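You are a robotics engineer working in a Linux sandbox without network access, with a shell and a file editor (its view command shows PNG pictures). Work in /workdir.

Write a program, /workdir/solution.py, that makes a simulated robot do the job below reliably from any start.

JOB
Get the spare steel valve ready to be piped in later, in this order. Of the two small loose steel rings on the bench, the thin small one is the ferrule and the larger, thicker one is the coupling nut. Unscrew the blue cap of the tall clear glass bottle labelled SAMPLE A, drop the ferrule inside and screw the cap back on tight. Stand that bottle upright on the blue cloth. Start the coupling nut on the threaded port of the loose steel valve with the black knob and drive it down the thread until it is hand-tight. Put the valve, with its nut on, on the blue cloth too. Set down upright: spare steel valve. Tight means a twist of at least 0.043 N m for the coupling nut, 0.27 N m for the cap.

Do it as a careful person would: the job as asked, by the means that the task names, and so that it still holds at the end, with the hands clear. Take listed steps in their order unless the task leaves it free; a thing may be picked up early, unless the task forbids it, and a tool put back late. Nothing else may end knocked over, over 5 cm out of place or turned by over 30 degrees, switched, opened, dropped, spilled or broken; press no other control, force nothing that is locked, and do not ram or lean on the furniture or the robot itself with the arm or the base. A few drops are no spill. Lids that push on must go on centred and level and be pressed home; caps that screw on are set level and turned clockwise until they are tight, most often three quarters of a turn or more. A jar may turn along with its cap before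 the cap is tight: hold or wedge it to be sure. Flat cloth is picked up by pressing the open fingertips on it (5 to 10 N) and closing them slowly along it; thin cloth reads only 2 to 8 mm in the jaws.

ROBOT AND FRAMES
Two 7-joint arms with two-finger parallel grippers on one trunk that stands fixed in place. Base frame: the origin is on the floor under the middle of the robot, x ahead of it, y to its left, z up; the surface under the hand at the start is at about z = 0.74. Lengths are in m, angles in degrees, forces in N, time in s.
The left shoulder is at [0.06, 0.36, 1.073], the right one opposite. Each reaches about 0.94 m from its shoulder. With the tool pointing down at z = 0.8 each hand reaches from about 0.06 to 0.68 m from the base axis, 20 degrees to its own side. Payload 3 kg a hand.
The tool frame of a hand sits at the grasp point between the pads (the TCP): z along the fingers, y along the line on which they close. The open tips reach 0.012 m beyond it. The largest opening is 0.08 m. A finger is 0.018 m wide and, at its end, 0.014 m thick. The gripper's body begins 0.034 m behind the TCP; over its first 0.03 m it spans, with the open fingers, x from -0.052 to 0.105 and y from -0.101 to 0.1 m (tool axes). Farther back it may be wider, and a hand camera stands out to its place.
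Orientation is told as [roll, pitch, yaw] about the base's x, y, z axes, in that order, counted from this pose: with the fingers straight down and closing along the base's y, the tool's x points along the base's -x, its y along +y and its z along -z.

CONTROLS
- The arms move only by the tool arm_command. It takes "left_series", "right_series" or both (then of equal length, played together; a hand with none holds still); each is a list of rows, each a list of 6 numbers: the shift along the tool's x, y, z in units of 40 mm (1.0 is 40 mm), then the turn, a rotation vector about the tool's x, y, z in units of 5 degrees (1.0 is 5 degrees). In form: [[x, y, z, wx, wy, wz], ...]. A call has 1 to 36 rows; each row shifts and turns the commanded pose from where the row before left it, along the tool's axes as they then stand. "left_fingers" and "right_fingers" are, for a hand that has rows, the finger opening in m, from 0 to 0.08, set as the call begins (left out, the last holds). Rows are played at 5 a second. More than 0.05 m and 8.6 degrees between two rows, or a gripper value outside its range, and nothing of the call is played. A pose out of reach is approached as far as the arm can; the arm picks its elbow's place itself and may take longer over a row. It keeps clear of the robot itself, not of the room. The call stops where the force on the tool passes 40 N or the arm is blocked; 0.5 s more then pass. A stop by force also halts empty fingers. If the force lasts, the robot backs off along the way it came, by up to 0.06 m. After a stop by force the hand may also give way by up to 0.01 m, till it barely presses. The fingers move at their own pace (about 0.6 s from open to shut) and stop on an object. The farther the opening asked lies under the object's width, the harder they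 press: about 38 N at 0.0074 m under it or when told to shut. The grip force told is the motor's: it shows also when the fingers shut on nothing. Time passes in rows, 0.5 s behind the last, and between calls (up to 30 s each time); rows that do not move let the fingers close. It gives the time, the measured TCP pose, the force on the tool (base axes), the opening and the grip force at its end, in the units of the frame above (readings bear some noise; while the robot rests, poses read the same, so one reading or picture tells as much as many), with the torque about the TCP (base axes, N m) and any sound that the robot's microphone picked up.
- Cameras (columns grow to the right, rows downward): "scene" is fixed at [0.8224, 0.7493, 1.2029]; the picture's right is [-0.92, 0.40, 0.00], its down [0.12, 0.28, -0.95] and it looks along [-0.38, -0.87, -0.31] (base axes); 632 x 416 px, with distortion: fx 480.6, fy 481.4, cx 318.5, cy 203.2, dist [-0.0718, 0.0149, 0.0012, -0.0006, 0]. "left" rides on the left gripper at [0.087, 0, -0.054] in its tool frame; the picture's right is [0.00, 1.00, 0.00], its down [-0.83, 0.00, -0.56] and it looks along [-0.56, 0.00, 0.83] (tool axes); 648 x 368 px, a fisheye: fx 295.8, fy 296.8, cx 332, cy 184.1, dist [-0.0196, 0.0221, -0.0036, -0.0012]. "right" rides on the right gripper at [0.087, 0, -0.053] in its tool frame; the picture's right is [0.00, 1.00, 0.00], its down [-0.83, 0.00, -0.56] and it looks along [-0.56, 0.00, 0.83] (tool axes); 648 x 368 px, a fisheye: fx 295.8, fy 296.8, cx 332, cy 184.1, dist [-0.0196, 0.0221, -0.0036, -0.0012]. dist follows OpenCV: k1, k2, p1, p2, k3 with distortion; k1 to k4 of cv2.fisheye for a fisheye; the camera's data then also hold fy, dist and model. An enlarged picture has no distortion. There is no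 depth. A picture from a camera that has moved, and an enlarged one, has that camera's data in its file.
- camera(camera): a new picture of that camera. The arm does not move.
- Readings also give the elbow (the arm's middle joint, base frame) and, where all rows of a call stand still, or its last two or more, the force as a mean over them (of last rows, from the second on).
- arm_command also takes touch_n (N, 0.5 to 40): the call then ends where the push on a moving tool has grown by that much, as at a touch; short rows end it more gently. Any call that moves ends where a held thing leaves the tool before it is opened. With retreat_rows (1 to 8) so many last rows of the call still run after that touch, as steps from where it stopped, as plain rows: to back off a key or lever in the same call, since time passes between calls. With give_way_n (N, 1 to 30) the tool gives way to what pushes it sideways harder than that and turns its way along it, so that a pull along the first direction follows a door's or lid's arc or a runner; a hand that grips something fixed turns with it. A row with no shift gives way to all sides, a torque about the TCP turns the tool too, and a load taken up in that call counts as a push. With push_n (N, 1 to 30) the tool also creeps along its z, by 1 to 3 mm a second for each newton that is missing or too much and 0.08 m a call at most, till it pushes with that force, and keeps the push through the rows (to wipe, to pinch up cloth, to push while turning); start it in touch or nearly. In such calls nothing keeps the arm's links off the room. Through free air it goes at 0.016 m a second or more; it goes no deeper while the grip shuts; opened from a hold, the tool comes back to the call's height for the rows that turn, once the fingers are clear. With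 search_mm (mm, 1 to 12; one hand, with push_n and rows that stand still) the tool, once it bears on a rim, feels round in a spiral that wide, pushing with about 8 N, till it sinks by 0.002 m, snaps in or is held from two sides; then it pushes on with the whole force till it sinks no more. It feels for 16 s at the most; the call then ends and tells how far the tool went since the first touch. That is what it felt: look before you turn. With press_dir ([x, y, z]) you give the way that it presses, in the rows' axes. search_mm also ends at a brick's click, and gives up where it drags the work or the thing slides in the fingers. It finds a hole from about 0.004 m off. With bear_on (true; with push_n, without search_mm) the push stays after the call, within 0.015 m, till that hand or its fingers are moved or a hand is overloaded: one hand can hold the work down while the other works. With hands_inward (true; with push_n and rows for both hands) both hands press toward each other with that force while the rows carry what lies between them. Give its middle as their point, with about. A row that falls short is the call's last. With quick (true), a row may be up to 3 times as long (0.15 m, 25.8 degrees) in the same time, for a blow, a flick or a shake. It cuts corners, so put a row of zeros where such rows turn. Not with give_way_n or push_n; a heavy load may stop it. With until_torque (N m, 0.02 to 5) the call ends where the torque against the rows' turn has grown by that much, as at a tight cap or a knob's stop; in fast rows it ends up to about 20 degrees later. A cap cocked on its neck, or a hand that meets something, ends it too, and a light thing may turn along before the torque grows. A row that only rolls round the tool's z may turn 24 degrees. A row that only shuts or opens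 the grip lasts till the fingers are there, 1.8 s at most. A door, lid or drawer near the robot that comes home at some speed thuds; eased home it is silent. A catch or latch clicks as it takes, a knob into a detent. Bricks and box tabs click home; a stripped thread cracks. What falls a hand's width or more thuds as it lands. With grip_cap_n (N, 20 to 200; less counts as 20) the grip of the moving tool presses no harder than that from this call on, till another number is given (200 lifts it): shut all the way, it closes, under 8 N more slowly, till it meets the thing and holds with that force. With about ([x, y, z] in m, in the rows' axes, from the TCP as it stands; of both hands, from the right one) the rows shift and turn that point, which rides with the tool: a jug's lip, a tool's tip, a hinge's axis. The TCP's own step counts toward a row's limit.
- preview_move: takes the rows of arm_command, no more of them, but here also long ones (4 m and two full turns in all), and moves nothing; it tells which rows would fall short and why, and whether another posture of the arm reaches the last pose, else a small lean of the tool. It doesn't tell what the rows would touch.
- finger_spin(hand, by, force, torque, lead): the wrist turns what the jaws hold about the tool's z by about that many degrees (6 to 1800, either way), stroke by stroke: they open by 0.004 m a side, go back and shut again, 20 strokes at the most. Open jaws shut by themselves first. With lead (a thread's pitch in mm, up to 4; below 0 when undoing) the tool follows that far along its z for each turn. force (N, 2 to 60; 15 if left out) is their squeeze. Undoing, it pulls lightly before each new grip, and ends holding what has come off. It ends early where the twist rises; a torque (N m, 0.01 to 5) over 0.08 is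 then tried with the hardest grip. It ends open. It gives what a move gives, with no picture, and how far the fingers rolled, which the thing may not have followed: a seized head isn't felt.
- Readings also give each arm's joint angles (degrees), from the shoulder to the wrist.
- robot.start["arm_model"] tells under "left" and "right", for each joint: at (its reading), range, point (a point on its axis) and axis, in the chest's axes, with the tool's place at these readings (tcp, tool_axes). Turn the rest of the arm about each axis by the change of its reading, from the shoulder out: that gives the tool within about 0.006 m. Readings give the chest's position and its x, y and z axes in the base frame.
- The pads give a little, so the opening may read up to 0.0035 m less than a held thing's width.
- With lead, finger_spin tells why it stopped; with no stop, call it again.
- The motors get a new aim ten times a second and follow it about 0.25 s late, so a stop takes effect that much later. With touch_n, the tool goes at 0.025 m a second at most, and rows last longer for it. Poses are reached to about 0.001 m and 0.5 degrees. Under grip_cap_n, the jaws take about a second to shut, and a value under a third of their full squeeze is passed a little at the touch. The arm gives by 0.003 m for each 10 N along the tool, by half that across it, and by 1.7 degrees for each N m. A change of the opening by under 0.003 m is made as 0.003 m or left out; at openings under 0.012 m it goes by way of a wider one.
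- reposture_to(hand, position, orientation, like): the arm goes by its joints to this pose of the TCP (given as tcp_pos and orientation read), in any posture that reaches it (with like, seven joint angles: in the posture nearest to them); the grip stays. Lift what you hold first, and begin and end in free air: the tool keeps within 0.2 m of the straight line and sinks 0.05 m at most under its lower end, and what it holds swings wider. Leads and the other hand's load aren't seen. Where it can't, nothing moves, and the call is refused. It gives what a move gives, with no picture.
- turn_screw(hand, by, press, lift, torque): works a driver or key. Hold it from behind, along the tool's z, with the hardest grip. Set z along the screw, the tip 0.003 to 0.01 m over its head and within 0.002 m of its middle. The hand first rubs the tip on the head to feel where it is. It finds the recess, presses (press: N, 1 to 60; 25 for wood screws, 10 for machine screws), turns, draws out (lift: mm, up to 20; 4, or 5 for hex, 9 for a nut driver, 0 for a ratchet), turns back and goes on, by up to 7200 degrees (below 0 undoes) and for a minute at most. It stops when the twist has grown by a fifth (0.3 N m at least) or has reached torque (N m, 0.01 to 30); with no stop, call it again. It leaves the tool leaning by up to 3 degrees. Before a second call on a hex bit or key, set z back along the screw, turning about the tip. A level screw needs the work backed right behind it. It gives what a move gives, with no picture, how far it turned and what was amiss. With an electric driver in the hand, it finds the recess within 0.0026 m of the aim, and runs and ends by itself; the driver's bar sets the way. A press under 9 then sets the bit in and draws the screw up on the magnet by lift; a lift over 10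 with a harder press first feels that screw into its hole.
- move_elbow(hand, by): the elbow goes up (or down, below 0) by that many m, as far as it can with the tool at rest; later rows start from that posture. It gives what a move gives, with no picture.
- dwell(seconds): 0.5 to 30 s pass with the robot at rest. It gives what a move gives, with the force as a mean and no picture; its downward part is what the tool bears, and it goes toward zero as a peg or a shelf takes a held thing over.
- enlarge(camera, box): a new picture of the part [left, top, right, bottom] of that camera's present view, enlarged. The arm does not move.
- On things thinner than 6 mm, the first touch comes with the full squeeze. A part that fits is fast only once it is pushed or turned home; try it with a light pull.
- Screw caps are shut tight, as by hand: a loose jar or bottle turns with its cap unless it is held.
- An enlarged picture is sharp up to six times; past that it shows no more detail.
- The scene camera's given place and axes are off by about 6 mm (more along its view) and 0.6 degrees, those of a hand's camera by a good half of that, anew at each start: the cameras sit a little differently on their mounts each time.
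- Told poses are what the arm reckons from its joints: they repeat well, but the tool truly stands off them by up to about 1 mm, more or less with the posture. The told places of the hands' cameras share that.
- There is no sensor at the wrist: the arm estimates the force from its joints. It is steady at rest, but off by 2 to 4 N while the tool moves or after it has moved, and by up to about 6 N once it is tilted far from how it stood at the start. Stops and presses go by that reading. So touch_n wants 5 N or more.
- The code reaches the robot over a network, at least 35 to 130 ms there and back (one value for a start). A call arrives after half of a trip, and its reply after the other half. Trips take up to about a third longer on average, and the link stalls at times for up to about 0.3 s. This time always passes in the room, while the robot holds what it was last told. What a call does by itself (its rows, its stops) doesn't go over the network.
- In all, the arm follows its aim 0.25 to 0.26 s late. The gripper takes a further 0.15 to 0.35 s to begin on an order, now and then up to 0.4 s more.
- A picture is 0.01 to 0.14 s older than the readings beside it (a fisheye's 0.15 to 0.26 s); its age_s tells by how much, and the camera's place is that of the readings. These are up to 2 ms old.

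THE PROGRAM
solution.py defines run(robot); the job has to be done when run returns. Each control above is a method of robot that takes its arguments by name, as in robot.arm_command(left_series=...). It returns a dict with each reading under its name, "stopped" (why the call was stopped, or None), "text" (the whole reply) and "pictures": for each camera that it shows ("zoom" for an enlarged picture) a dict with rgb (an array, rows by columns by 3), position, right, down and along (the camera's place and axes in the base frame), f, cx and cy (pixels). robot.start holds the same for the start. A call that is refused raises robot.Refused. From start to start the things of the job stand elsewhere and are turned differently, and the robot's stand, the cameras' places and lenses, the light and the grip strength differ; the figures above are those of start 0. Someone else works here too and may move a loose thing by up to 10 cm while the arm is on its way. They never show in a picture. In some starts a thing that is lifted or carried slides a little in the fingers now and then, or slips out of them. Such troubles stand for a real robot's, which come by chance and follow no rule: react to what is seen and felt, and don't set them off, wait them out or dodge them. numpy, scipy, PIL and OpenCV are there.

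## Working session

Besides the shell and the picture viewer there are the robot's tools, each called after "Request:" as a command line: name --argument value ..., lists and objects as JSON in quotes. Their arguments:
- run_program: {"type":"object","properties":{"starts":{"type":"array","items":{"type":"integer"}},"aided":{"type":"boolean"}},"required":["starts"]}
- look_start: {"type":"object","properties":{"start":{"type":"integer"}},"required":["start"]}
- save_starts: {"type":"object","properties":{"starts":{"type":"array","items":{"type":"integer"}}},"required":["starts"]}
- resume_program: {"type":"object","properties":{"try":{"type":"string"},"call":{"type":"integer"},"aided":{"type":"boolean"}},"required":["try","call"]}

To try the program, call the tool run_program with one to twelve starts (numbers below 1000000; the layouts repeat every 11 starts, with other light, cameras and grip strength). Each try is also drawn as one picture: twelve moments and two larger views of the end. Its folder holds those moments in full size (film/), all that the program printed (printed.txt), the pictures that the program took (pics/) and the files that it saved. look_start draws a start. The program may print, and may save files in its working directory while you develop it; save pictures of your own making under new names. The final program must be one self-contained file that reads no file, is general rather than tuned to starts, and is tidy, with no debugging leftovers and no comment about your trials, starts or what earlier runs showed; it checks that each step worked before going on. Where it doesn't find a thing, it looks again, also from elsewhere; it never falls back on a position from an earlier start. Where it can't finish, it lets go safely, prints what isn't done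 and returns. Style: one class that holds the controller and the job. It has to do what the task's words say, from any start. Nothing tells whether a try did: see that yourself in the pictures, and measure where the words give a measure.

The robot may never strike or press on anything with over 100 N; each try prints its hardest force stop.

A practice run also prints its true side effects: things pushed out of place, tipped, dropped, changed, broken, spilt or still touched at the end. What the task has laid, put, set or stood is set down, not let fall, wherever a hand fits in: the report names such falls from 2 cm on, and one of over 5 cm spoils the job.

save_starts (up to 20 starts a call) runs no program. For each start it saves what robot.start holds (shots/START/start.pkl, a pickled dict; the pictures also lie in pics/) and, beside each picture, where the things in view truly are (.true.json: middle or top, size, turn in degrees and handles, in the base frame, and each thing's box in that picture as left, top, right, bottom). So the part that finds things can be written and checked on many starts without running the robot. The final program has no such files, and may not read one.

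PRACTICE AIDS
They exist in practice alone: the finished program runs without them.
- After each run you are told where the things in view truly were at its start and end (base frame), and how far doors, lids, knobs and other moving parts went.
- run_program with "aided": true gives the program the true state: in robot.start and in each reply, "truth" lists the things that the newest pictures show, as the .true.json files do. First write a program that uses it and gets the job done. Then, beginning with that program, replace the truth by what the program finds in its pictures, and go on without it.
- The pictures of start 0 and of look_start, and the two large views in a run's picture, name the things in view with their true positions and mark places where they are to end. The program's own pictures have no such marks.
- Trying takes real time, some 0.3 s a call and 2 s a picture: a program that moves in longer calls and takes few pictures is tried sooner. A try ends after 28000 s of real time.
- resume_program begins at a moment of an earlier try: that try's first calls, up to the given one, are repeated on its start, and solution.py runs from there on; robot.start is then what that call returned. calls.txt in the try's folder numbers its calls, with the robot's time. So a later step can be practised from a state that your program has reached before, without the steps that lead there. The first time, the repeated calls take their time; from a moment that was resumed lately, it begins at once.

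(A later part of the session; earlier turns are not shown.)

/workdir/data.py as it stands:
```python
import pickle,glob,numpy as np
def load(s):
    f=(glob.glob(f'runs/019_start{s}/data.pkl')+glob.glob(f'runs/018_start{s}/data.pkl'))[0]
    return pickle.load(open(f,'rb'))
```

Request:
run_program --starts '[3]' --aided true

```text
start 3: the program ran to its end; ended at 1 s after 4 calls; force stops 0; side effects: none; picture: runs/020_start3/film.png
truly, at the start (base frame, m): lab bottle middle [0.541, -0.294, 0.808], turned 100.0 degrees; steel ferrule middle [0.676, -0.379, 0.744], turned 121.0 degrees; wiping cloth middle [0.367, -0.002, 0.741], its own corners [[0.244, 0.124, 0.741], [0.24, -0.115, 0.741], [0.481, -0.122, 0.741], [0.486, 0.117, 0.741]], 100% lying open; spare angle valve middle [0.299, -0.269, 0.79], turned 68.0 degrees; front organiser lid middle [0.647, 0.127, 0.896], turned to -0.0 degrees (shut 0.0, open 100.0); second organiser lid middle [0.704, 0.127, 0.896], turned to -0.0 degrees (shut 0.0, open 100.0); cap middle [0.541, -0.294, 0.869], turned 100.0 degrees; third organiser lid middle [0.761, 0.127, 0.896], turned to -0.0 degrees (shut 0.0, open 100.0); centring ring middle [0.646, 0.127, 0.832], turned -10.0 degrees; flange clamp middle [0.748, 0.042, 0.836], turned -90.0 degrees; spare valve knob middle [0.281, -0.322, 0.764], turned to -0.0 degrees (shut 0.0, open 180.0); rear organiser lid middle [0.818, 0.127, 0.896], turned to -0.0 degrees (shut 0.0, open 100.0); flange clamp middle [0.746, 0.13, 0.836], turned -90.0 degrees; hose nozzle middle [0.815, 0.049, 0.851], turned 30.0 degrees; lid middle [0.54, 0.21, 0.829], turned -90.0 degrees; hose nozzle middle [0.817, 0.101, 0.851], turned -10.0 degrees
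truly, at the end (base frame, m): lab bottle middle [0.541, -0.294, 0.808], turned 100.0 degrees; steel ferrule middle [0.676, -0.379, 0.744], turned 121.0 degrees; wiping cloth middle [0.367, -0.002, 0.741], its own corners [[0.244, 0.124, 0.741], [0.24, -0.115, 0.741], [0.481, -0.122, 0.741], [0.486, 0.117, 0.741]], 100% lying open; spare angle valve middle [0.299, -0.269, 0.79], turned 68.0 degrees; front organiser lid middle [0.647, 0.127, 0.896], turned to -0.0 degrees (shut 0.0, open 100.0); second organiser lid middle [0.704, 0.127, 0.896], turned to -0.0 degrees (shut 0.0, open 100.0); cap middle [0.541, -0.294, 0.869], turned 100.0 degrees; third organiser lid middle [0.761, 0.127, 0.896], turned to -0.0 degrees (shut 0.0, open 100.0); centring ring middle [0.646, 0.127, 0.832], turned -10.0 degrees; flange clamp middle [0.748, 0.042, 0.836], turned -90.0 degrees; spare valve knob middle [0.281, -0.322, 0.764], turned to -0.0 degrees (shut 0.0, open 180.0); rear organiser lid middle [0.818, 0.127, 0.896], turned to -0.0 degrees (shut 0.0, open 100.0); flange clamp middle [0.746, 0.13, 0.836], turned -90.0 degrees; hose nozzle middle [0.815, 0.049, 0.851], turned 30.0 degrees; lid middle [0.54, 0.21, 0.829], turned -90.0 degrees; hose nozzle middle [0.817, 0.101, 0.851], turned -10.0 degrees
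truly, parts that move: front organiser lid turns from 0 (shut) to 100 (open) degrees: -0 at the start, -0 to -0 on the way, -0 at the end; second organiser lid turns from 0 (shut) to 100 (open) degrees: -0 at the start, -0 to -0 on the way, -0 at the end; third organiser lid turns from 0 (shut) to 100 (open) degrees: -0 at the start, -0 to -0 on the way, -0 at the end; spare valve knob turns from 0 (shut) to 180 (open) degrees: -0 at the start, -0 to -0 on the way, -0 at the end; rear organiser lid turns from 0 (shut) to 100 (open) degrees: -0 at the start, -0 to -0 on the way, -0 at the end
{'stopped': None, 'text': 'every row is in reach', 'every row is in reach': ''}
{'stopped': None, 'text': 'right hand would fall short: row 8, 9, 10 (row 8: the arm is stretched; short by 0.003 m and 1.0 degrees; no clear posture reaches the last pose from here)', 'right hand would fall short': 'row 8, 9, 10 (row 8: the arm is stretched; short by 0.003 m and 1.0 degrees; no clear posture reaches the last pose from here)'}
{'stopped': None, 'text': 'every row is in reach', 'every row is in reach': ''}
{'stopped': None, 'text': "right hand would fall short: row 4 (row 4: the arm would meet the robot's body; short by 0.062 m and 4.0 degrees; another posture of the arm reaches the last pose)", 'right hand would fall short': "row 4 (row 4: the arm would meet the robot's body; short by 0.062 m and 4.0 degrees; another posture of the arm reaches the last pose)"}
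```

```bash
cd /workdir; cut -c1-700 runs/020*/printed.txt
```

```text
{'stopped': None, 'text': 'every row is in reach', 'every row is in reach': ''}
{'stopped': None, 'text': 'right hand would fall short: row 8, 9, 10 (row 8: the arm is stretched; short by 0.003 m and 1.0 degrees; no clear posture reaches the last pose from here)', 'right hand would fall short': 'row 8, 9, 10 (row 8: the arm is stretched; short by 0.003 m and 1.0 degrees; no clear posture reaches the last pose from here)'}
{'stopped': None, 'text': 'every row is in reach', 'every row is in reach': ''}
{'stopped': None, 'text': "right hand would fall short: row 4 (row 4: the arm would meet the robot's body; short by 0.062 m and 4.0 degrees; another posture of the arm reaches the last pose)", 'right hand would fall short': "row 4 (row 4: the arm would meet the robot's body; short by 0.062 m and 4.0 degrees; another posture of the arm reaches the last pose)"}
```

```bash
cd /workdir; ls; cat base.py; cat cal.py
```

```text
base.py
cal.py
data.py
e1.py
e10.py
e11.py
e12.py
e13.py
e14.py
e15.py
e2.py
e3.py
e4.py
e5.py
e6.py
e7.py
e8.py
e9.py
kin.py
last.py
pics
prep.py
runs
sh.py
short.py
shots
solution.py
start0
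t1.py
t2.py
t3.py
t4.py
t5.py
t6.py
t7.py
util.py
v
import numpy as np, cv2, json
from scipy.spatial.transform import Rotation as Rot
from PIL import Image
R0=np.diag([-1.,1.,-1.])
def rz(d): return Rot.from_euler('z',d,degrees=True).as_matrix()
def ori(yaw,tilt=0.,toward=0.):
    """fingers lean by tilt toward azimuth"""
    a=np.radians(toward)
    return Rot.from_rotvec(np.radians(tilt)*np.array([np.sin(a),-np.cos(a),0])).as_matrix()@rz(yaw)@R0
def split(R):
    z=R[:,2]; ax=np.cross([0,0,-1.],z); s=np.linalg.norm(ax)
    v=ax/max(s,1e-9)*np.arctan2(s,-z[2])
    M=Rot.from_rotvec(-v).as_matrix()@R@R0
    return v,np.degrees(np.arctan2(M[1,0],M[0,0]))
class B:
    def __init__(s,robot):
        s.r=robot; s.last=dict(robot.start); s.n=0; s.q=False
    def call(s,name,**k):
        o=getattr(s.r,name)(**k)
        s.last.update({a:b for a,b in o.items()})
        if o.get('stopped'): print('STOP',name,o['stopped'])
        return o
    def pose(s,h):
        return np.array(s.last[h+'_tcp_pos']),Rot.from_euler('xyz',s.last[h+'_orientation'],degrees=True).as_matrix()@R0
    def branch(s,h,yaw,p):
        sg=1 if h=='left' else -1
        az=np.degrees(np.arctan2(p[1]-sg*.36,p[0]-.06))
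        mid=az-sg*45 if h=='right' else 0
        return (yaw-mid+180)%360-180+mid
    def rows(s,h,ways,step=.04,turn=7.5,start=None):
        p,R=start or s.pose(h); out=[]
        for q,Q in ways:
            q=np.array(q,float); Q=R if Q is None else Q
            v0,y0=split(R); v1,y1=split(Q); y0=s.branch(h,y0,p); y1=s.branch(h,y1,q)
            n=max(1,int(np.ceil(max(np.linalg.norm(q-p)/step,(abs(y1-y0)+np.degrees(np.linalg.norm(v1-v0)))/turn))))
            p0=p
            for i in range(1,n+1):
                t=i/n; pn=p0+(q-p0)*t; Rn=Rot.from_rotvec(v0+(v1-v0)*t).as_matrix()@rz(y0+(y1-y0)*t)@R0
                out.append([float(x) for x in np.r_[R.T@(pn-p)/.04,np.degrees(Rot.from_matrix(R.T@Rn).as_rotvec())/5]])
                p,R=pn,Rn
        return out
    def go(s,h,*ways,step=.04,turn=7.5,fingers=None,**k):
        rows=s.rows(h,ways,step,turn)
        for i in range(0,len(rows),36):
            a={h+'_series':rows[i:i+36],**k}
            if fingers is not None: a[h+'_fingers']=fingers
            o=s.call('arm_command',**a)
            if o['stopped']: break
        s.show(h,'go',np.round(ways[-1][0],4))
        return o
    def show(s,h,*a):
        L=s.last
        print(f"[{L['time_s']:.1f}]",h,*a,'->',L[h+'_tcp_pos'],L[h+'_orientation'],'F',L[h+'_wrist_force'],'T',L[h+'_torque'],'w',L[h+'_grip_width'],L[h+'_gripper_force'],*(['q',L[h+'_joint angles']] if s.q else []))
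    def grip(s,h,w,n=1,**k):
        o=s.call('arm_command',**{h+'_series':[[0]*6]*n,h+'_fingers':w},**k); s.show(h,'grip',w); return o
    def pic(s,c): return s.call('camera',camera=c)['pictures'][c]
    def project(s,p,P):
        P=np.asarray(P,float).reshape(-1,3)
        c=(P-np.array(p['position']))@np.array([p['right'],p['down'],p['along']],float).T
        m=p.get('model')
        if m=='fisheye':
            r=np.hypot(c[:,0],c[:,1])+1e-12; th=np.arctan2(r,c[:,2]); k=p['dist']
            d=th*(1+k[0]*th**2+k[1]*th**4+k[2]*th**6+k[3]*th**8)
            x=c[:,0]/r*d; y=c[:,1]/r*d
        else:
            x=c[:,0]/c[:,2]; y=c[:,1]/c[:,2]
        return np.c_[x*p['f']+p['cx'],y*p.get('fy',p['f'])+p['cy']]
    def zoom(s,c,P,size,p=None):
        p=p or s.pic(c)
        u,v=s.project(p,P)[0]; hh=size/2*p['f']/np.linalg.norm(np.array(P)-p['position']); H,W=p['rgb'].shape[:2]; hw=hh*W/H
        box=[int(max(0,u-hw)),int(max(0,v-hh)),int(min(W,u+hw)),int(min(H,v+hh))]
        try: return s.call('enlarge',camera=c,box=box)['pictures']['zoom']
        except s.r.Refused as e: print('refused',box,e)
    def true(s,name):
        for t in s.r.start['truth']:
            if t['name']==name: return np.array(t['centre'])
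    def extra(s):
        for l in s.last['text'].split('\n'):
            if not l.startswith(('left_','right_','chest','time_s')) and 'joints allow' not in l: print('   >',l)
    def turn(s,h,deg,step=5,dz=0.,**k):
        n=int(np.ceil(abs(deg)/step))
        o=s.call('arm_command',**{h+'_series':[[0,0,dz/n/.04,0,0,deg/n/5]]*n},**k); s.show(h,'turn',deg); s.extra(); return o
    def tr(s,*names):
        for t in s.last.get('truth',[]):
            if t['name'] in names: print('   T',t['name'],t['centre'],t.get('size'),t.get('yaw'),t.get('tilt'),t.get('foot_top_z'))
import numpy as np,cv2,itertools,time
from scipy.optimize import least_squares
from scipy.spatial.transform import Rotation as Rot
from util import *
from data import load
def corrected(p,x):
    T=p['tool'][1]; Q=T@Rot.from_rotvec(x[3:6]).as_matrix()@T.T
    q=dict(p); q['position']=np.array(p['position'])+T@x[:3]
    for k in('right','down','along'): q[k]=Q@np.array(p[k])
    return q
def calibrate(V,verbose=False):
    sift=cv2.SIFT_create(2500,contrastThreshold=.015); F=[]
    for p in V:
        g=cv2.cvtColor(p['rgb'],cv2.COLOR_RGB2GRAY)
        kp,de=sift.detectAndCompute(g,None)
        F.append((ray(p,np.array([k.pt for k in kp])-.25)@p['tool'][1],de))
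    I,J,A,Bb=[],[],[],[]
    for i,j in itertools.combinations(range(len(V)),2):
        for m,n in cv2.BFMatcher().knnMatch(F[i][1],F[j][1],2):
            if m.distance<.8*n.distance: I.append(i);J.append(j);A.append(F[i][0][m.queryIdx]);Bb.append(F[j][0][m.trainIdx])
    I,J,A,Bb=map(np.array,(I,J,A,Bb))
    T=np.array([p['tool'][1] for p in V]); C=np.array([p['position'] for p in V])
    def meet(x):
        Q=Rot.from_rotvec(x[3:]).as_matrix(); c=C+T@x[:3]
        a=np.einsum('nij,nj->ni',T[I],A@Q.T); b=np.einsum('nij,nj->ni',T[J],Bb@Q.T)
        n=np.cross(a,b); s=np.linalg.norm(n,axis=1)+1e-9; n/=s[:,None]; d=c[J]-c[I]
        ra=np.sum(np.cross(d,b)*n,1)/s; rb=np.sum(np.cross(d,a)*n,1)/s
        return np.sum(d*n,1)/np.hypot(ra,rb),c[I]+a*ra[:,None],np.minimum(ra,rb),s
    x=np.zeros(6)
    for gate,fs in((.03,.005),(.008,.002),(.005,.0015)):
        e,X,r,s=meet(x); ok=(abs(e)<gate)&(r>.15)&(r<.9)&(s>.1)&(X[:,2]>.7)&(X[:,2]<1)
        o=least_squares(lambda x:np.r_[meet(x)[0][ok],x[:3]*.3,x[3:]*.15],x,loss='cauchy',f_scale=fs,x_scale=.01); x=o.x
    e,X,r,s=meet(x); ok&=s>.3
    z=X[ok,2]; z0=.74
    for _ in range(5): z0=np.median(z[abs(z-z0)<.006])
    if verbose: print('n',ok.sum(),'mad px',np.median(abs(e[ok]))*296,'x',np.round(x[:3]*1e3,1),np.degrees(x[3:]).round(2),'z',round(z0,4))
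    return x,X[ok]
def capc(p,z=.882):
    im=p['rgb'].astype(int); m=(im[...,2]-im[...,0]>50)&(im[...,2]>1.45*im[...,1])
    return m
if __name__=='__main__':
    for s in range(11):
        D,T=load(s); t=time.time()
        x,X=calibrate([p for p in D if p['tag']=='s'],True)
        x2,_=calibrate([p for p in D if p['tag'][-1]!='z'],True)
        print(s,time.time()-t)
```

```bash
cd /workdir; cat util.py; cat t5.py; cat t6.py; cat t7.py; cat data.py
```

```text
import json,pickle,numpy as np,cv2
from PIL import Image
def truth(s):
    T={}
    for c in ['scene','left','right']:
        for t in json.load(open(f'shots/{s}/pics/000_{c}.true.json'))['things']:
            T.setdefault(t['name'],t)
    return T
def start(s): return pickle.load(open(f'shots/{s}/start.pkl','rb'))
def sheet(ims,cols,fn,scale=1):
    h=max(i.shape[0] for i in ims); w=max(i.shape[1] for i in ims)
    rows=(len(ims)+cols-1)//cols
    S=np.zeros((rows*h,cols*w,3),np.uint8)
    for k,i in enumerate(ims): S[k//cols*h:k//cols*h+i.shape[0],k%cols*w:k%cols*w+i.shape[1]]=i
    if scale!=1: S=cv2.resize(S,None,fx=scale,fy=scale,interpolation=cv2.INTER_CUBIC if scale>1 else cv2.INTER_AREA)
    Image.fromarray(S).save(fn)
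def ray(p,uv):
    uv=np.asarray(uv,float).reshape(-1,1,2)
    K=np.array([[p['f'],0,p['cx']],[0,p.get('fy',p['f']),p['cy']],[0,0,1.]])
    m=p.get('model')
    if m=='fisheye':
        x=(uv[:,0,0]-K[0,2])/K[0,0]; y=(uv[:,0,1]-K[1,2])/K[1,1]
        rd=np.hypot(x,y)+1e-12; th=rd.copy(); k=p['dist']
        for _ in range(10): th=rd/(1+k[0]*th**2+k[1]*th**4+k[2]*th**6+k[3]*th**8)
        v=np.c_[x/rd*np.sin(th),y/rd*np.sin(th),np.cos(th)]
    else:
        n=cv2.undistortPoints(uv,K,np.array(p['dist'],float) if m else None)[:,0]
        v=np.c_[n,np.ones(len(n))]
    R=np.array([p['right'],p['down'],p['along']],float)
    v=v@R
    return v/np.linalg.norm(v,axis=1,keepdims=True)
def onplane(p,uv,z):
    v=ray(p,uv); c=np.array(p['position'])
    return c+v*((z-c[2])/v[:,2])[:,None]
def proj(p,P):
    P=np.asarray(P,float).reshape(-1,3)
    R=np.array([p['right'],p['down'],p['along']],float)
    c=(P-np.array(p['position']))@R.T
    m=p.get('model')
    if m=='fisheye':
        r=np.hypot(c[:,0],c[:,1])+1e-12; th=np.arctan2(r,c[:,2]); k=p['dist']
        d=th*(1+k[0]*th**2+k[1]*th**4+k[2]*th**6+k[3]*th**8)
        x=c[:,0]/r*d; y=c[:,1]/r*d
    else:
        x=c[:,0]/c[:,2]; y=c[:,1]/c[:,2]
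        if m:
            k1,k2,p1,p2,k3=p['dist']; r2=x*x+y*y; g=1+k1*r2+k2*r2**2+k3*r2**3
            x,y=x*g+2*p1*x*y+p2*(r2+2*x*x),y*g+p1*(r2+2*y*y)+2*p2*x*y
    return np.c_[x*p['f']+p['cx'],y*p.get('fy',p['f'])+p['cy']]
def ortho(p,x0,x1,y0,y1,z,res):
    xs=np.arange(x1,x0,-res); ys=np.arange(y1,y0,-res)
    X,Y=np.meshgrid(xs,ys,indexing='ij')
    uv=proj(p,np.c_[X.ravel(),Y.ravel(),np.full(X.size,z)]).astype(np.float32).reshape(*X.shape,2)
    return cv2.remap(p['rgb'],uv[...,0],uv[...,1],cv2.INTER_LINEAR)
def loadpic(fn):
    p=json.load(open(fn.replace('.png','.json'))); p['rgb']=np.array(Image.open(fn).convert('RGB')); return p
def tri(obs):
    A=np.zeros((3,3)); b=np.zeros(3)
    for p,uv in obs:
        v=ray(p,[uv])[0]; M=np.eye(3)-np.outer(v,v); A+=M; b+=M@np.array(p['position'])
    X=np.linalg.solve(A,b)
    return X,[np.round(proj(p,X)[0]-uv,1) for p,uv in obs]
def P(run,n):
    import glob
    return loadpic(sorted(glob.glob(f'runs/{run}*/pics/{n:03d}_*.png'))[0])
from util import *
import time,sys
O=pickle.load(open('v/cal.pkl','rb'))
def field(im,sig,eps):
    g=cv2.GaussianBlur(np.log(im.astype(np.float32)+15),(0,0),sig)
    gx=cv2.Sobel(g,-1,1,0)/8; gy=cv2.Sobel(g,-1,0,1)/8
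    a=(gx*gx-gy*gy).sum(2); b=(2*gx*gy).sum(2); m=(gx*gx+gy*gy).sum(2)+3*eps**2
    return a/m,b/m
NS=6
def sectors(F,r,w):
    n=int(r+3*w)+1; y,x=np.mgrid[-n:n+1,-n:n+1]; t=np.arctan2(y,x); ring=np.exp(-.5*((np.hypot(x,y)-r)/w)**2); out=[]
    for i in range(NS):
        k=ring*np.exp(8*np.cos(t-2*np.pi*i/NS)); k/=k.sum()
        out.append(cv2.filter2D(F[0],-1,(k*np.cos(2*t)).astype(np.float32))+cv2.filter2D(F[1],-1,(k*np.sin(2*t)).astype(np.float32)))
    return np.array(out)
PARTS={'nut':[(.0084,.755),(.0164,.755)],'steel ferrule':[(.0072,.745),(.0124,.745)],'spare angle valve':[(.008,.84),(.0135,.84),(.0235,.793)],'cap':[(.0234,.881)]}
def score(p,box,cs,res,sig,eps):
    F={}; S=[]
    for r,z in cs:
        if z not in F: F[z]=field(ortho(p,*box,z,res),sig,eps)
        s=sectors(F[z],r/res,.7*max(1,.0005/res)); S.append(s.mean(0)-.7*s.std(0))
    S=np.array(S); return S.mean(0)*.5+.5*S.min(0)
def peaks(S,box,res,T,name,c,n=3):
    pk=[]
    for i in range(n):
        a,b=np.unravel_index(S.argmax(),S.shape); P=np.array([box[1]-a*res,box[3]-b*res]); v=S[a,b]
        who=[n for n in PARTS if np.linalg.norm(T[n][:2]-P)<.008]; m=int(.02/res)
        pk.append(f"{v:.2f}{'*' if name in who else who[0][:3] if who else np.round(P-c[:2]+[.417,.148],2)}"); S[max(0,a-m):a+m,max(0,b-m):b+m]=-1
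    return ' '.join(pk)
if __name__=='__main__':
  for s in range(11):
    D,T,x=O[s]; c=T['wiping cloth']; T['nut']=np.array([.9+c[0]-.417,-.165+c[1]-.148,.755]); t0=time.time()
    V=[p for p in D if p['tag']=='s']; line=f'{s} '; box=(.55,1.05,-.6,.2)
    for name in ['nut','steel ferrule']:
        S=np.sort([score(p,box,PARTS[name],.001,.7,.03) for p in V],0)[-3:].mean(0)
        line+=f'| {name[:5]} '+peaks(S,box,.001,T,name,c,2)
    line+='\n      '
    for name,tag in zip(PARTS,['nutz','ferz','valz','capz']):
        P=T[name]; box=(P[0]-.11,P[0]+.11,P[1]-.11,P[1]+.11)
        for p in [p for p in D if p['tag']==tag]:
            line+=f'|{name[:3]} '+peaks(score(p,box,PARTS[name],.0005,1,.025),box,.0005,T,name,c,2).split('[')[0]
    print(line,round(time.time()-t0),flush=True)
from util import *
import time,sys
O=pickle.load(open('v/cal.pkl','rb'))
def mask(p):
    H,W=p['rgb'].shape[:2]; v,u=np.mgrid[:H,:W]
    d=ray(p,np.c_[u.ravel(),v.ravel()])@p['tool'][1]; c=(np.array(p['position'])-p['tool'][0])@p['tool'][1]
    t=(.02-c[0])/np.minimum(d[:,0],-1e-6); h=c+d*t[:,None]
    m=((h[:,2]<.028)&(abs(h[:,1])>.026)&(abs(h[:,1])<.085)|(h[:,2]<-.018)).reshape(H,W)
    return ~(m|(np.hypot(u-p['cx'],v-p['cy'])>305))
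def heights(V,box,res):
    zs=np.arange(.74,.96,.008); G=[]
    for p in V:
        g=np.log(cv2.cvtColor(p['rgb'],cv2.COLOR_RGB2GRAY).astype(np.float32)+15)
        G.append(dict(p,rgb=np.dstack([cv2.GaussianBlur(g,(0,0),1.),mask(p).astype(np.float32)])))
    C=[]
    for z in zs:
        gs=[];ms=[]
        for p in G:
            o=ortho(p,*box,z,res); m=cv2.erode((o[...,1]>.99).astype(np.uint8),np.ones((3,3))).astype(np.float32)
            g=(cv2.Sobel(o[...,0],-1,1,0)+1j*cv2.Sobel(o[...,0],-1,0,1))/8
            gs.append(m*g/np.sqrt(abs(g)**2+.03**2)); ms.append(m)
        gs=np.array(gs); n=sum(ms)
        agree=(abs(gs.sum(0))**2-(abs(gs)**2).sum(0))/np.maximum(n*(n-1),12)
        C.append(cv2.GaussianBlur(agree.astype(np.float32),(0,0),2.5))
    C=np.array(C); return zs[C.argmax(0)],C.max(0),C[:2].max(0)
if __name__=='__main__':
  ims=[]
  for s in [0,3,6,10]:
    D,T,x=O[s]; t0=time.time(); V=[p for p in D if p['tag']=='s']; box=(.2,1.1,-.8,.4); res=.003
    Z,c,c0=heights(V,box,res); print(time.time()-t0)
    im=cv2.applyColorMap(np.clip((Z-.74)/.21*255,0,255).astype(np.uint8),cv2.COLORMAP_TURBO)[...,::-1].copy(); im[c<.12]=0
    os_=np.array([np.where(ortho(dict(p,rgb=mask(p).astype(np.uint8)),*box,.74,res)[...,None]>0,ortho(p,*box,.74,res),np.nan) for p in V])
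    med=np.nan_to_num(np.nanmedian(os_,0)).astype(np.uint8)
    ims+=[med,im,np.dstack([np.clip(c*400,0,255).astype(np.uint8)]*3)]
  sheet(ims,3,'v/s.png',1.15)
from t6 import *
from scipy import ndimage
def heights(V,box,res,lam=.6,mu=.5,pen=.03,jump=.5):
    zs=np.arange(.74,.95,.008); G=[]
    for p in V:
        g=np.log(cv2.cvtColor(p['rgb'],cv2.COLOR_RGB2GRAY).astype(np.float32)+15)
        G.append(dict(p,rgb=np.dstack([cv2.GaussianBlur(g,(0,0),1.),mask(p).astype(np.float32)])))
    C=[]; gain=None
    for z in zs:
        o=np.array([ortho(p,*box,z,res) for p in G]); m=ndimage.minimum_filter(o[...,1]>.99,(1,3,3)); L=o[...,0]
        n=m.sum(0)
        if gain is None:
            mean=(L*m).sum(0)/np.maximum(n,1); gain=np.array([np.median((l-mean)[k&(n>2)]) for l,k in zip(L,m)])[:,None,None]
        L=L-gain
        gy,gx=np.gradient(L,axis=(1,2)); g=gx+1j*gy; g=g/np.sqrt(abs(g)**2+.03**2)
        tot=0; cnt=0
        for i in range(len(V)):
            for j in range(i):
                w=m[i]&m[j]
                tot=tot+w*((g[i]*g[j].conj()).real-lam*.5*abs(g[i]-g[j])**2+mu*(.5-np.minimum(abs(L[i]-L[j]),.6)/.6)); cnt=cnt+w
        C.append(cv2.GaussianBlur((tot/(cnt+2)).astype(np.float32),(0,0),1.5)-pen*min(z-.74,.05)/.05)
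    C=-np.array(C); A=0
    for ax in(1,2):
        for rev in(1,-1):
            K=np.moveaxis(C,ax,0)[::rev].copy()
            for i in range(1,len(K)):
                p=K[i-1]-K[i-1].min(0); K[i]+=np.minimum(np.minimum(p,ndimage.minimum_filter1d(p,3,0)+.15*jump),jump)
            A=A+np.moveaxis(K[::rev],0,ax)
    return zs[A.argmin(0)]
if __name__=='__main__':
  ims=[]
  for s in [0,3,6,10,1,8]:
    D,T,x=O[s]; t0=time.time(); V=[p for p in D if p['tag']=='s']; box=(.2,1.1,-.8,.4); res=.004
    for k in [dict(jump=1),dict(jump=3),dict(jump=3,lam=1.2,mu=1,pen=.05)]:
        Z=heights(V,box,res,**k); Z=ndimage.grey_opening(Z,(5,5))
        ims.append(cv2.applyColorMap(np.clip((Z-.74)/.21*255,0,255).astype(np.uint8),cv2.COLORMAP_TURBO)[...,::-1].copy())
    print(time.time()-t0)
  sheet(ims,3,'v/s.png',1.1)
import pickle,glob,numpy as np
def load(s):
    f=(glob.glob(f'runs/019_start{s}/data.pkl')+glob.glob(f'runs/018_start{s}/data.pkl'))[0]
    return pickle.load(open(f,'rb'))
```

```bash
cd /workdir; cat e15.py; cat e14.py; cat e12.py; cat kin.py; ls runs
```

```text
import pickle
def run(robot):
    b=B(robot); h='right'; D=[]
    def prev(p,R):
        o=robot.preview_move(right_series=b.rows(h,[(p,R)],.08,20)); print({k:v for k,v in o.items() if k not in('pictures','truth')})
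    prev([.6,-.3,1.],ori(90)); prev([1.0,-.3,.8],ori(180)); prev([.6,-.3,.77],ori(185,47,5)); prev([.299,-.269,.838],ori(20))
import pickle
def run(robot):
    b=B(robot); h='right'; D=[]; b.q=True
    def snap(tag,zoom=None):
        b.call('dwell',seconds=.5)
        p=dict(b.pic(h)); p['tool']=b.pose(h); p['tag']=tag; p['truth']=b.last.get('truth'); D.append(p)
        if zoom is not None:
            z=b.zoom(h,zoom[0],zoom[1],p)
            if z: z=dict(z); z['tool']=b.pose(h); z['tag']=tag+'z'; D.append(z)
        return p
    T={}
    def upd():
        for t in b.last.get('truth') or []: T[t['name']]=np.array(t['centre'])
    upd()
    p=dict(robot.start['pictures']['right']); p['tool']=b.pose(h); p['tag']='s'; p['truth']=robot.start['truth']; D.append(p)
    b.go('left',([.35,.45,1.15],ori(0)))
    for x,y,z,yaw,lean in [(.52,-.40,1.10,0,0),(.52,-.08,1.10,20,10),(.50,-.22,1.08,100,25),(.48,-.05,1.12,190,28),(.48,-.42,1.12,170,28),(.74,-.36,1.10,180,32),(.72,-.10,1.10,195,32)]:
        b.go(h,([x,y,z],ori(yaw,lean,yaw+180))); b.extra(); snap('s'); upd()
    c=T['wiping cloth']; nut=np.array([.9+c[0]-.417,-.165+c[1]-.148,.755])
    def az(p): return np.degrees(np.arctan2(p[1]+.36,p[0]-.06))
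    def view(tag,P,yaw,lean,d):
        R=ori(yaw,lean,yaw+180); cam=np.array([.087,0,-.053])+d*np.array([-.56,0,.83])
        b.go(h,(P-R@cam,R)); b.extra(); snap(tag,(P,.12)); upd()
    view('nut',nut,180+az(nut),45,.28); view('nut',nut,180+az(nut),45,.20)
    f=T['steel ferrule']; view('fer',f,180+az(f),34,.30); view('fer',f,180+az(f),25,.24)
    b.go(h,([.55,-.25,1.08],ori(100)))
    k=T['cap']+[0,0,.013]; view('cap',k,100,25,.24); view('cap',k,100,0,.15)
    b.go(h,([.5,-.3,1.05],ori(100)))
    v=T['spare angle valve']+[0,0,.05]; view('val',v,az(v)+90,25,.26); view('val',v,az(v)+90,0,.155)
    pickle.dump((D,T),open('data.pkl','wb'))
def run(robot):
    b=B(robot); h='right'
    c=np.array([.392,-.25,0])
    def see(): b.pic('left'); b.tr('coupling nut','spare angle valve')
    b.go(h,(c+[0,0,.862],ori(135)))
    b.go(h,(c+[0,0,.845],ori(135)),step=.002,touch_n=5); b.extra(); see()
    b.call('arm_command',right_series=[[0]*6]*3,push_n=8,search_mm=3); b.show(h,'search'); b.extra(); see()
    b.zoom('scene',c+[0,0.03,.87],.2)
    for k in range(8):
        o=b.turn(h,70,7.5,push_n=6,until_torque=.3); see(); b.show('left')
        if o['stopped']: break
        p,R=b.pose(h)
        b.grip(h,.045,2)
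        b.go(h,(p,ori(135)))
        b.grip(h,0,2)
    b.zoom('scene',c+[0,0.03,.87],.2)
import numpy as np,pickle
from scipy.spatial.transform import Rotation as Rot
from scipy.optimize import least_squares
exec(open('base.py').read().split('class B')[0])
DH=[(0,0,0),(0,-90,0),(0,90,.316),(.0825,90,0),(-.0825,-90,.384),(0,90,0),(.088,90,0)]
LO=np.array([-164,-99,-164,6,-164,-33,-209.]); HI=np.array([164,99,164,174,164,179,119.])
def fk(h,r):
    s=1 if h=='right' else -1
    q=np.radians([s*r[0],r[1],s*r[2],-r[3],s*r[4],180-r[5],s*r[6]])
    T=np.eye(4); T[:3,3]=[.06,-s*.36,1.073]; F=[]
    for (a,al,d),t in zip(DH,q):
        ca,sa=np.cos(np.radians(al)),np.sin(np.radians(al)); ct,st=np.cos(t),np.sin(t)
        T=T@np.array([[ct,-st,0,a],[st*ca,ct*ca,-sa,-d*sa],[st*sa,ct*sa,ca,d*ca],[0,0,0,1]]); F.append(T)
    return T[:3,3]+.207*T[:3,2],T[:3,:3]@np.diag([-1,-1,1.]),F
def ik(h,p,R,r0,reg=1e-4):
    def f(r):
        a,A,_=fk(h,r); return np.r_[(a-p)*5,Rot.from_matrix(A@R.T).as_rotvec(),reg*(r-(LO+HI)/2)/(HI-LO)*30]
    o=least_squares(f,np.clip(r0,LO+1,HI-1),bounds=(LO,HI),max_nfev=80); return o.x,np.linalg.norm(o.fun[:6])
def low(h,r):
    p,R,F=fk(h,r); w=F[4][:3,3]; y=F[4][:3,1]
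    def disc(c,ax,rad): return c[2]-rad*np.sqrt(max(0,1-ax[2]**2))
    return dict(l5=disc(w+.12*y,y,.04),l6=disc(w-.055*y,y,.045),l7=disc(F[6][:3,3]-.08*R[:,2],R[:,2],.045),el=F[3][2,3]-.1)
if __name__=='__main__':
    print(fk('left',[23.7,-9.4,5.3,119.7,1.0,69.6,28.6])[:2],fk('right',[8.8,90.1,0.8,35.7,-2.4,7.2,-178.5])[0])
    rng=np.random.default_rng(0)
    for h,c,As in [('left',(.45,-.1),(-50,-70,-90,-110)),('left',(.55,-.12),(-50,-70,-90)),('left',(.45,-.25),(-60,-80)),('right',(.45,-.05),(50,70,90,110))]:
      for A in As:
        R=ori(A+180,85,A); sols=[]
        for k in range(10):
            r,e=ik(h,np.array([*c,.805]),R,rng.uniform(LO,HI),1e-3)
            if e<.01 and all(np.abs(r-s).max()>15 for s in sols): sols.append(r)
        print(h,c,A)
        for r in sols:
            L=low(h,r)
            if min(L.values())>.72: print('    ',r.round(0),'marg',np.minimum(r-LO,HI-r).min().round(0),{k:round(float(v),3) for k,v in L.items()},fk(h,r)[2][3][:3,3].round(2))
002_start10
003_start10
004_start10
005_start10
006_start10
007_start10
008_start10
009_start10
010_start10
011_start10
012_start10
013_start10
014_start1
015_start1
016_start1
017_start1
018_start3
019_start0
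019_start1
019_start10
019_start2
019_start4
019_start5
019_start6
019_start7
019_start8
019_start9
020_start3
```

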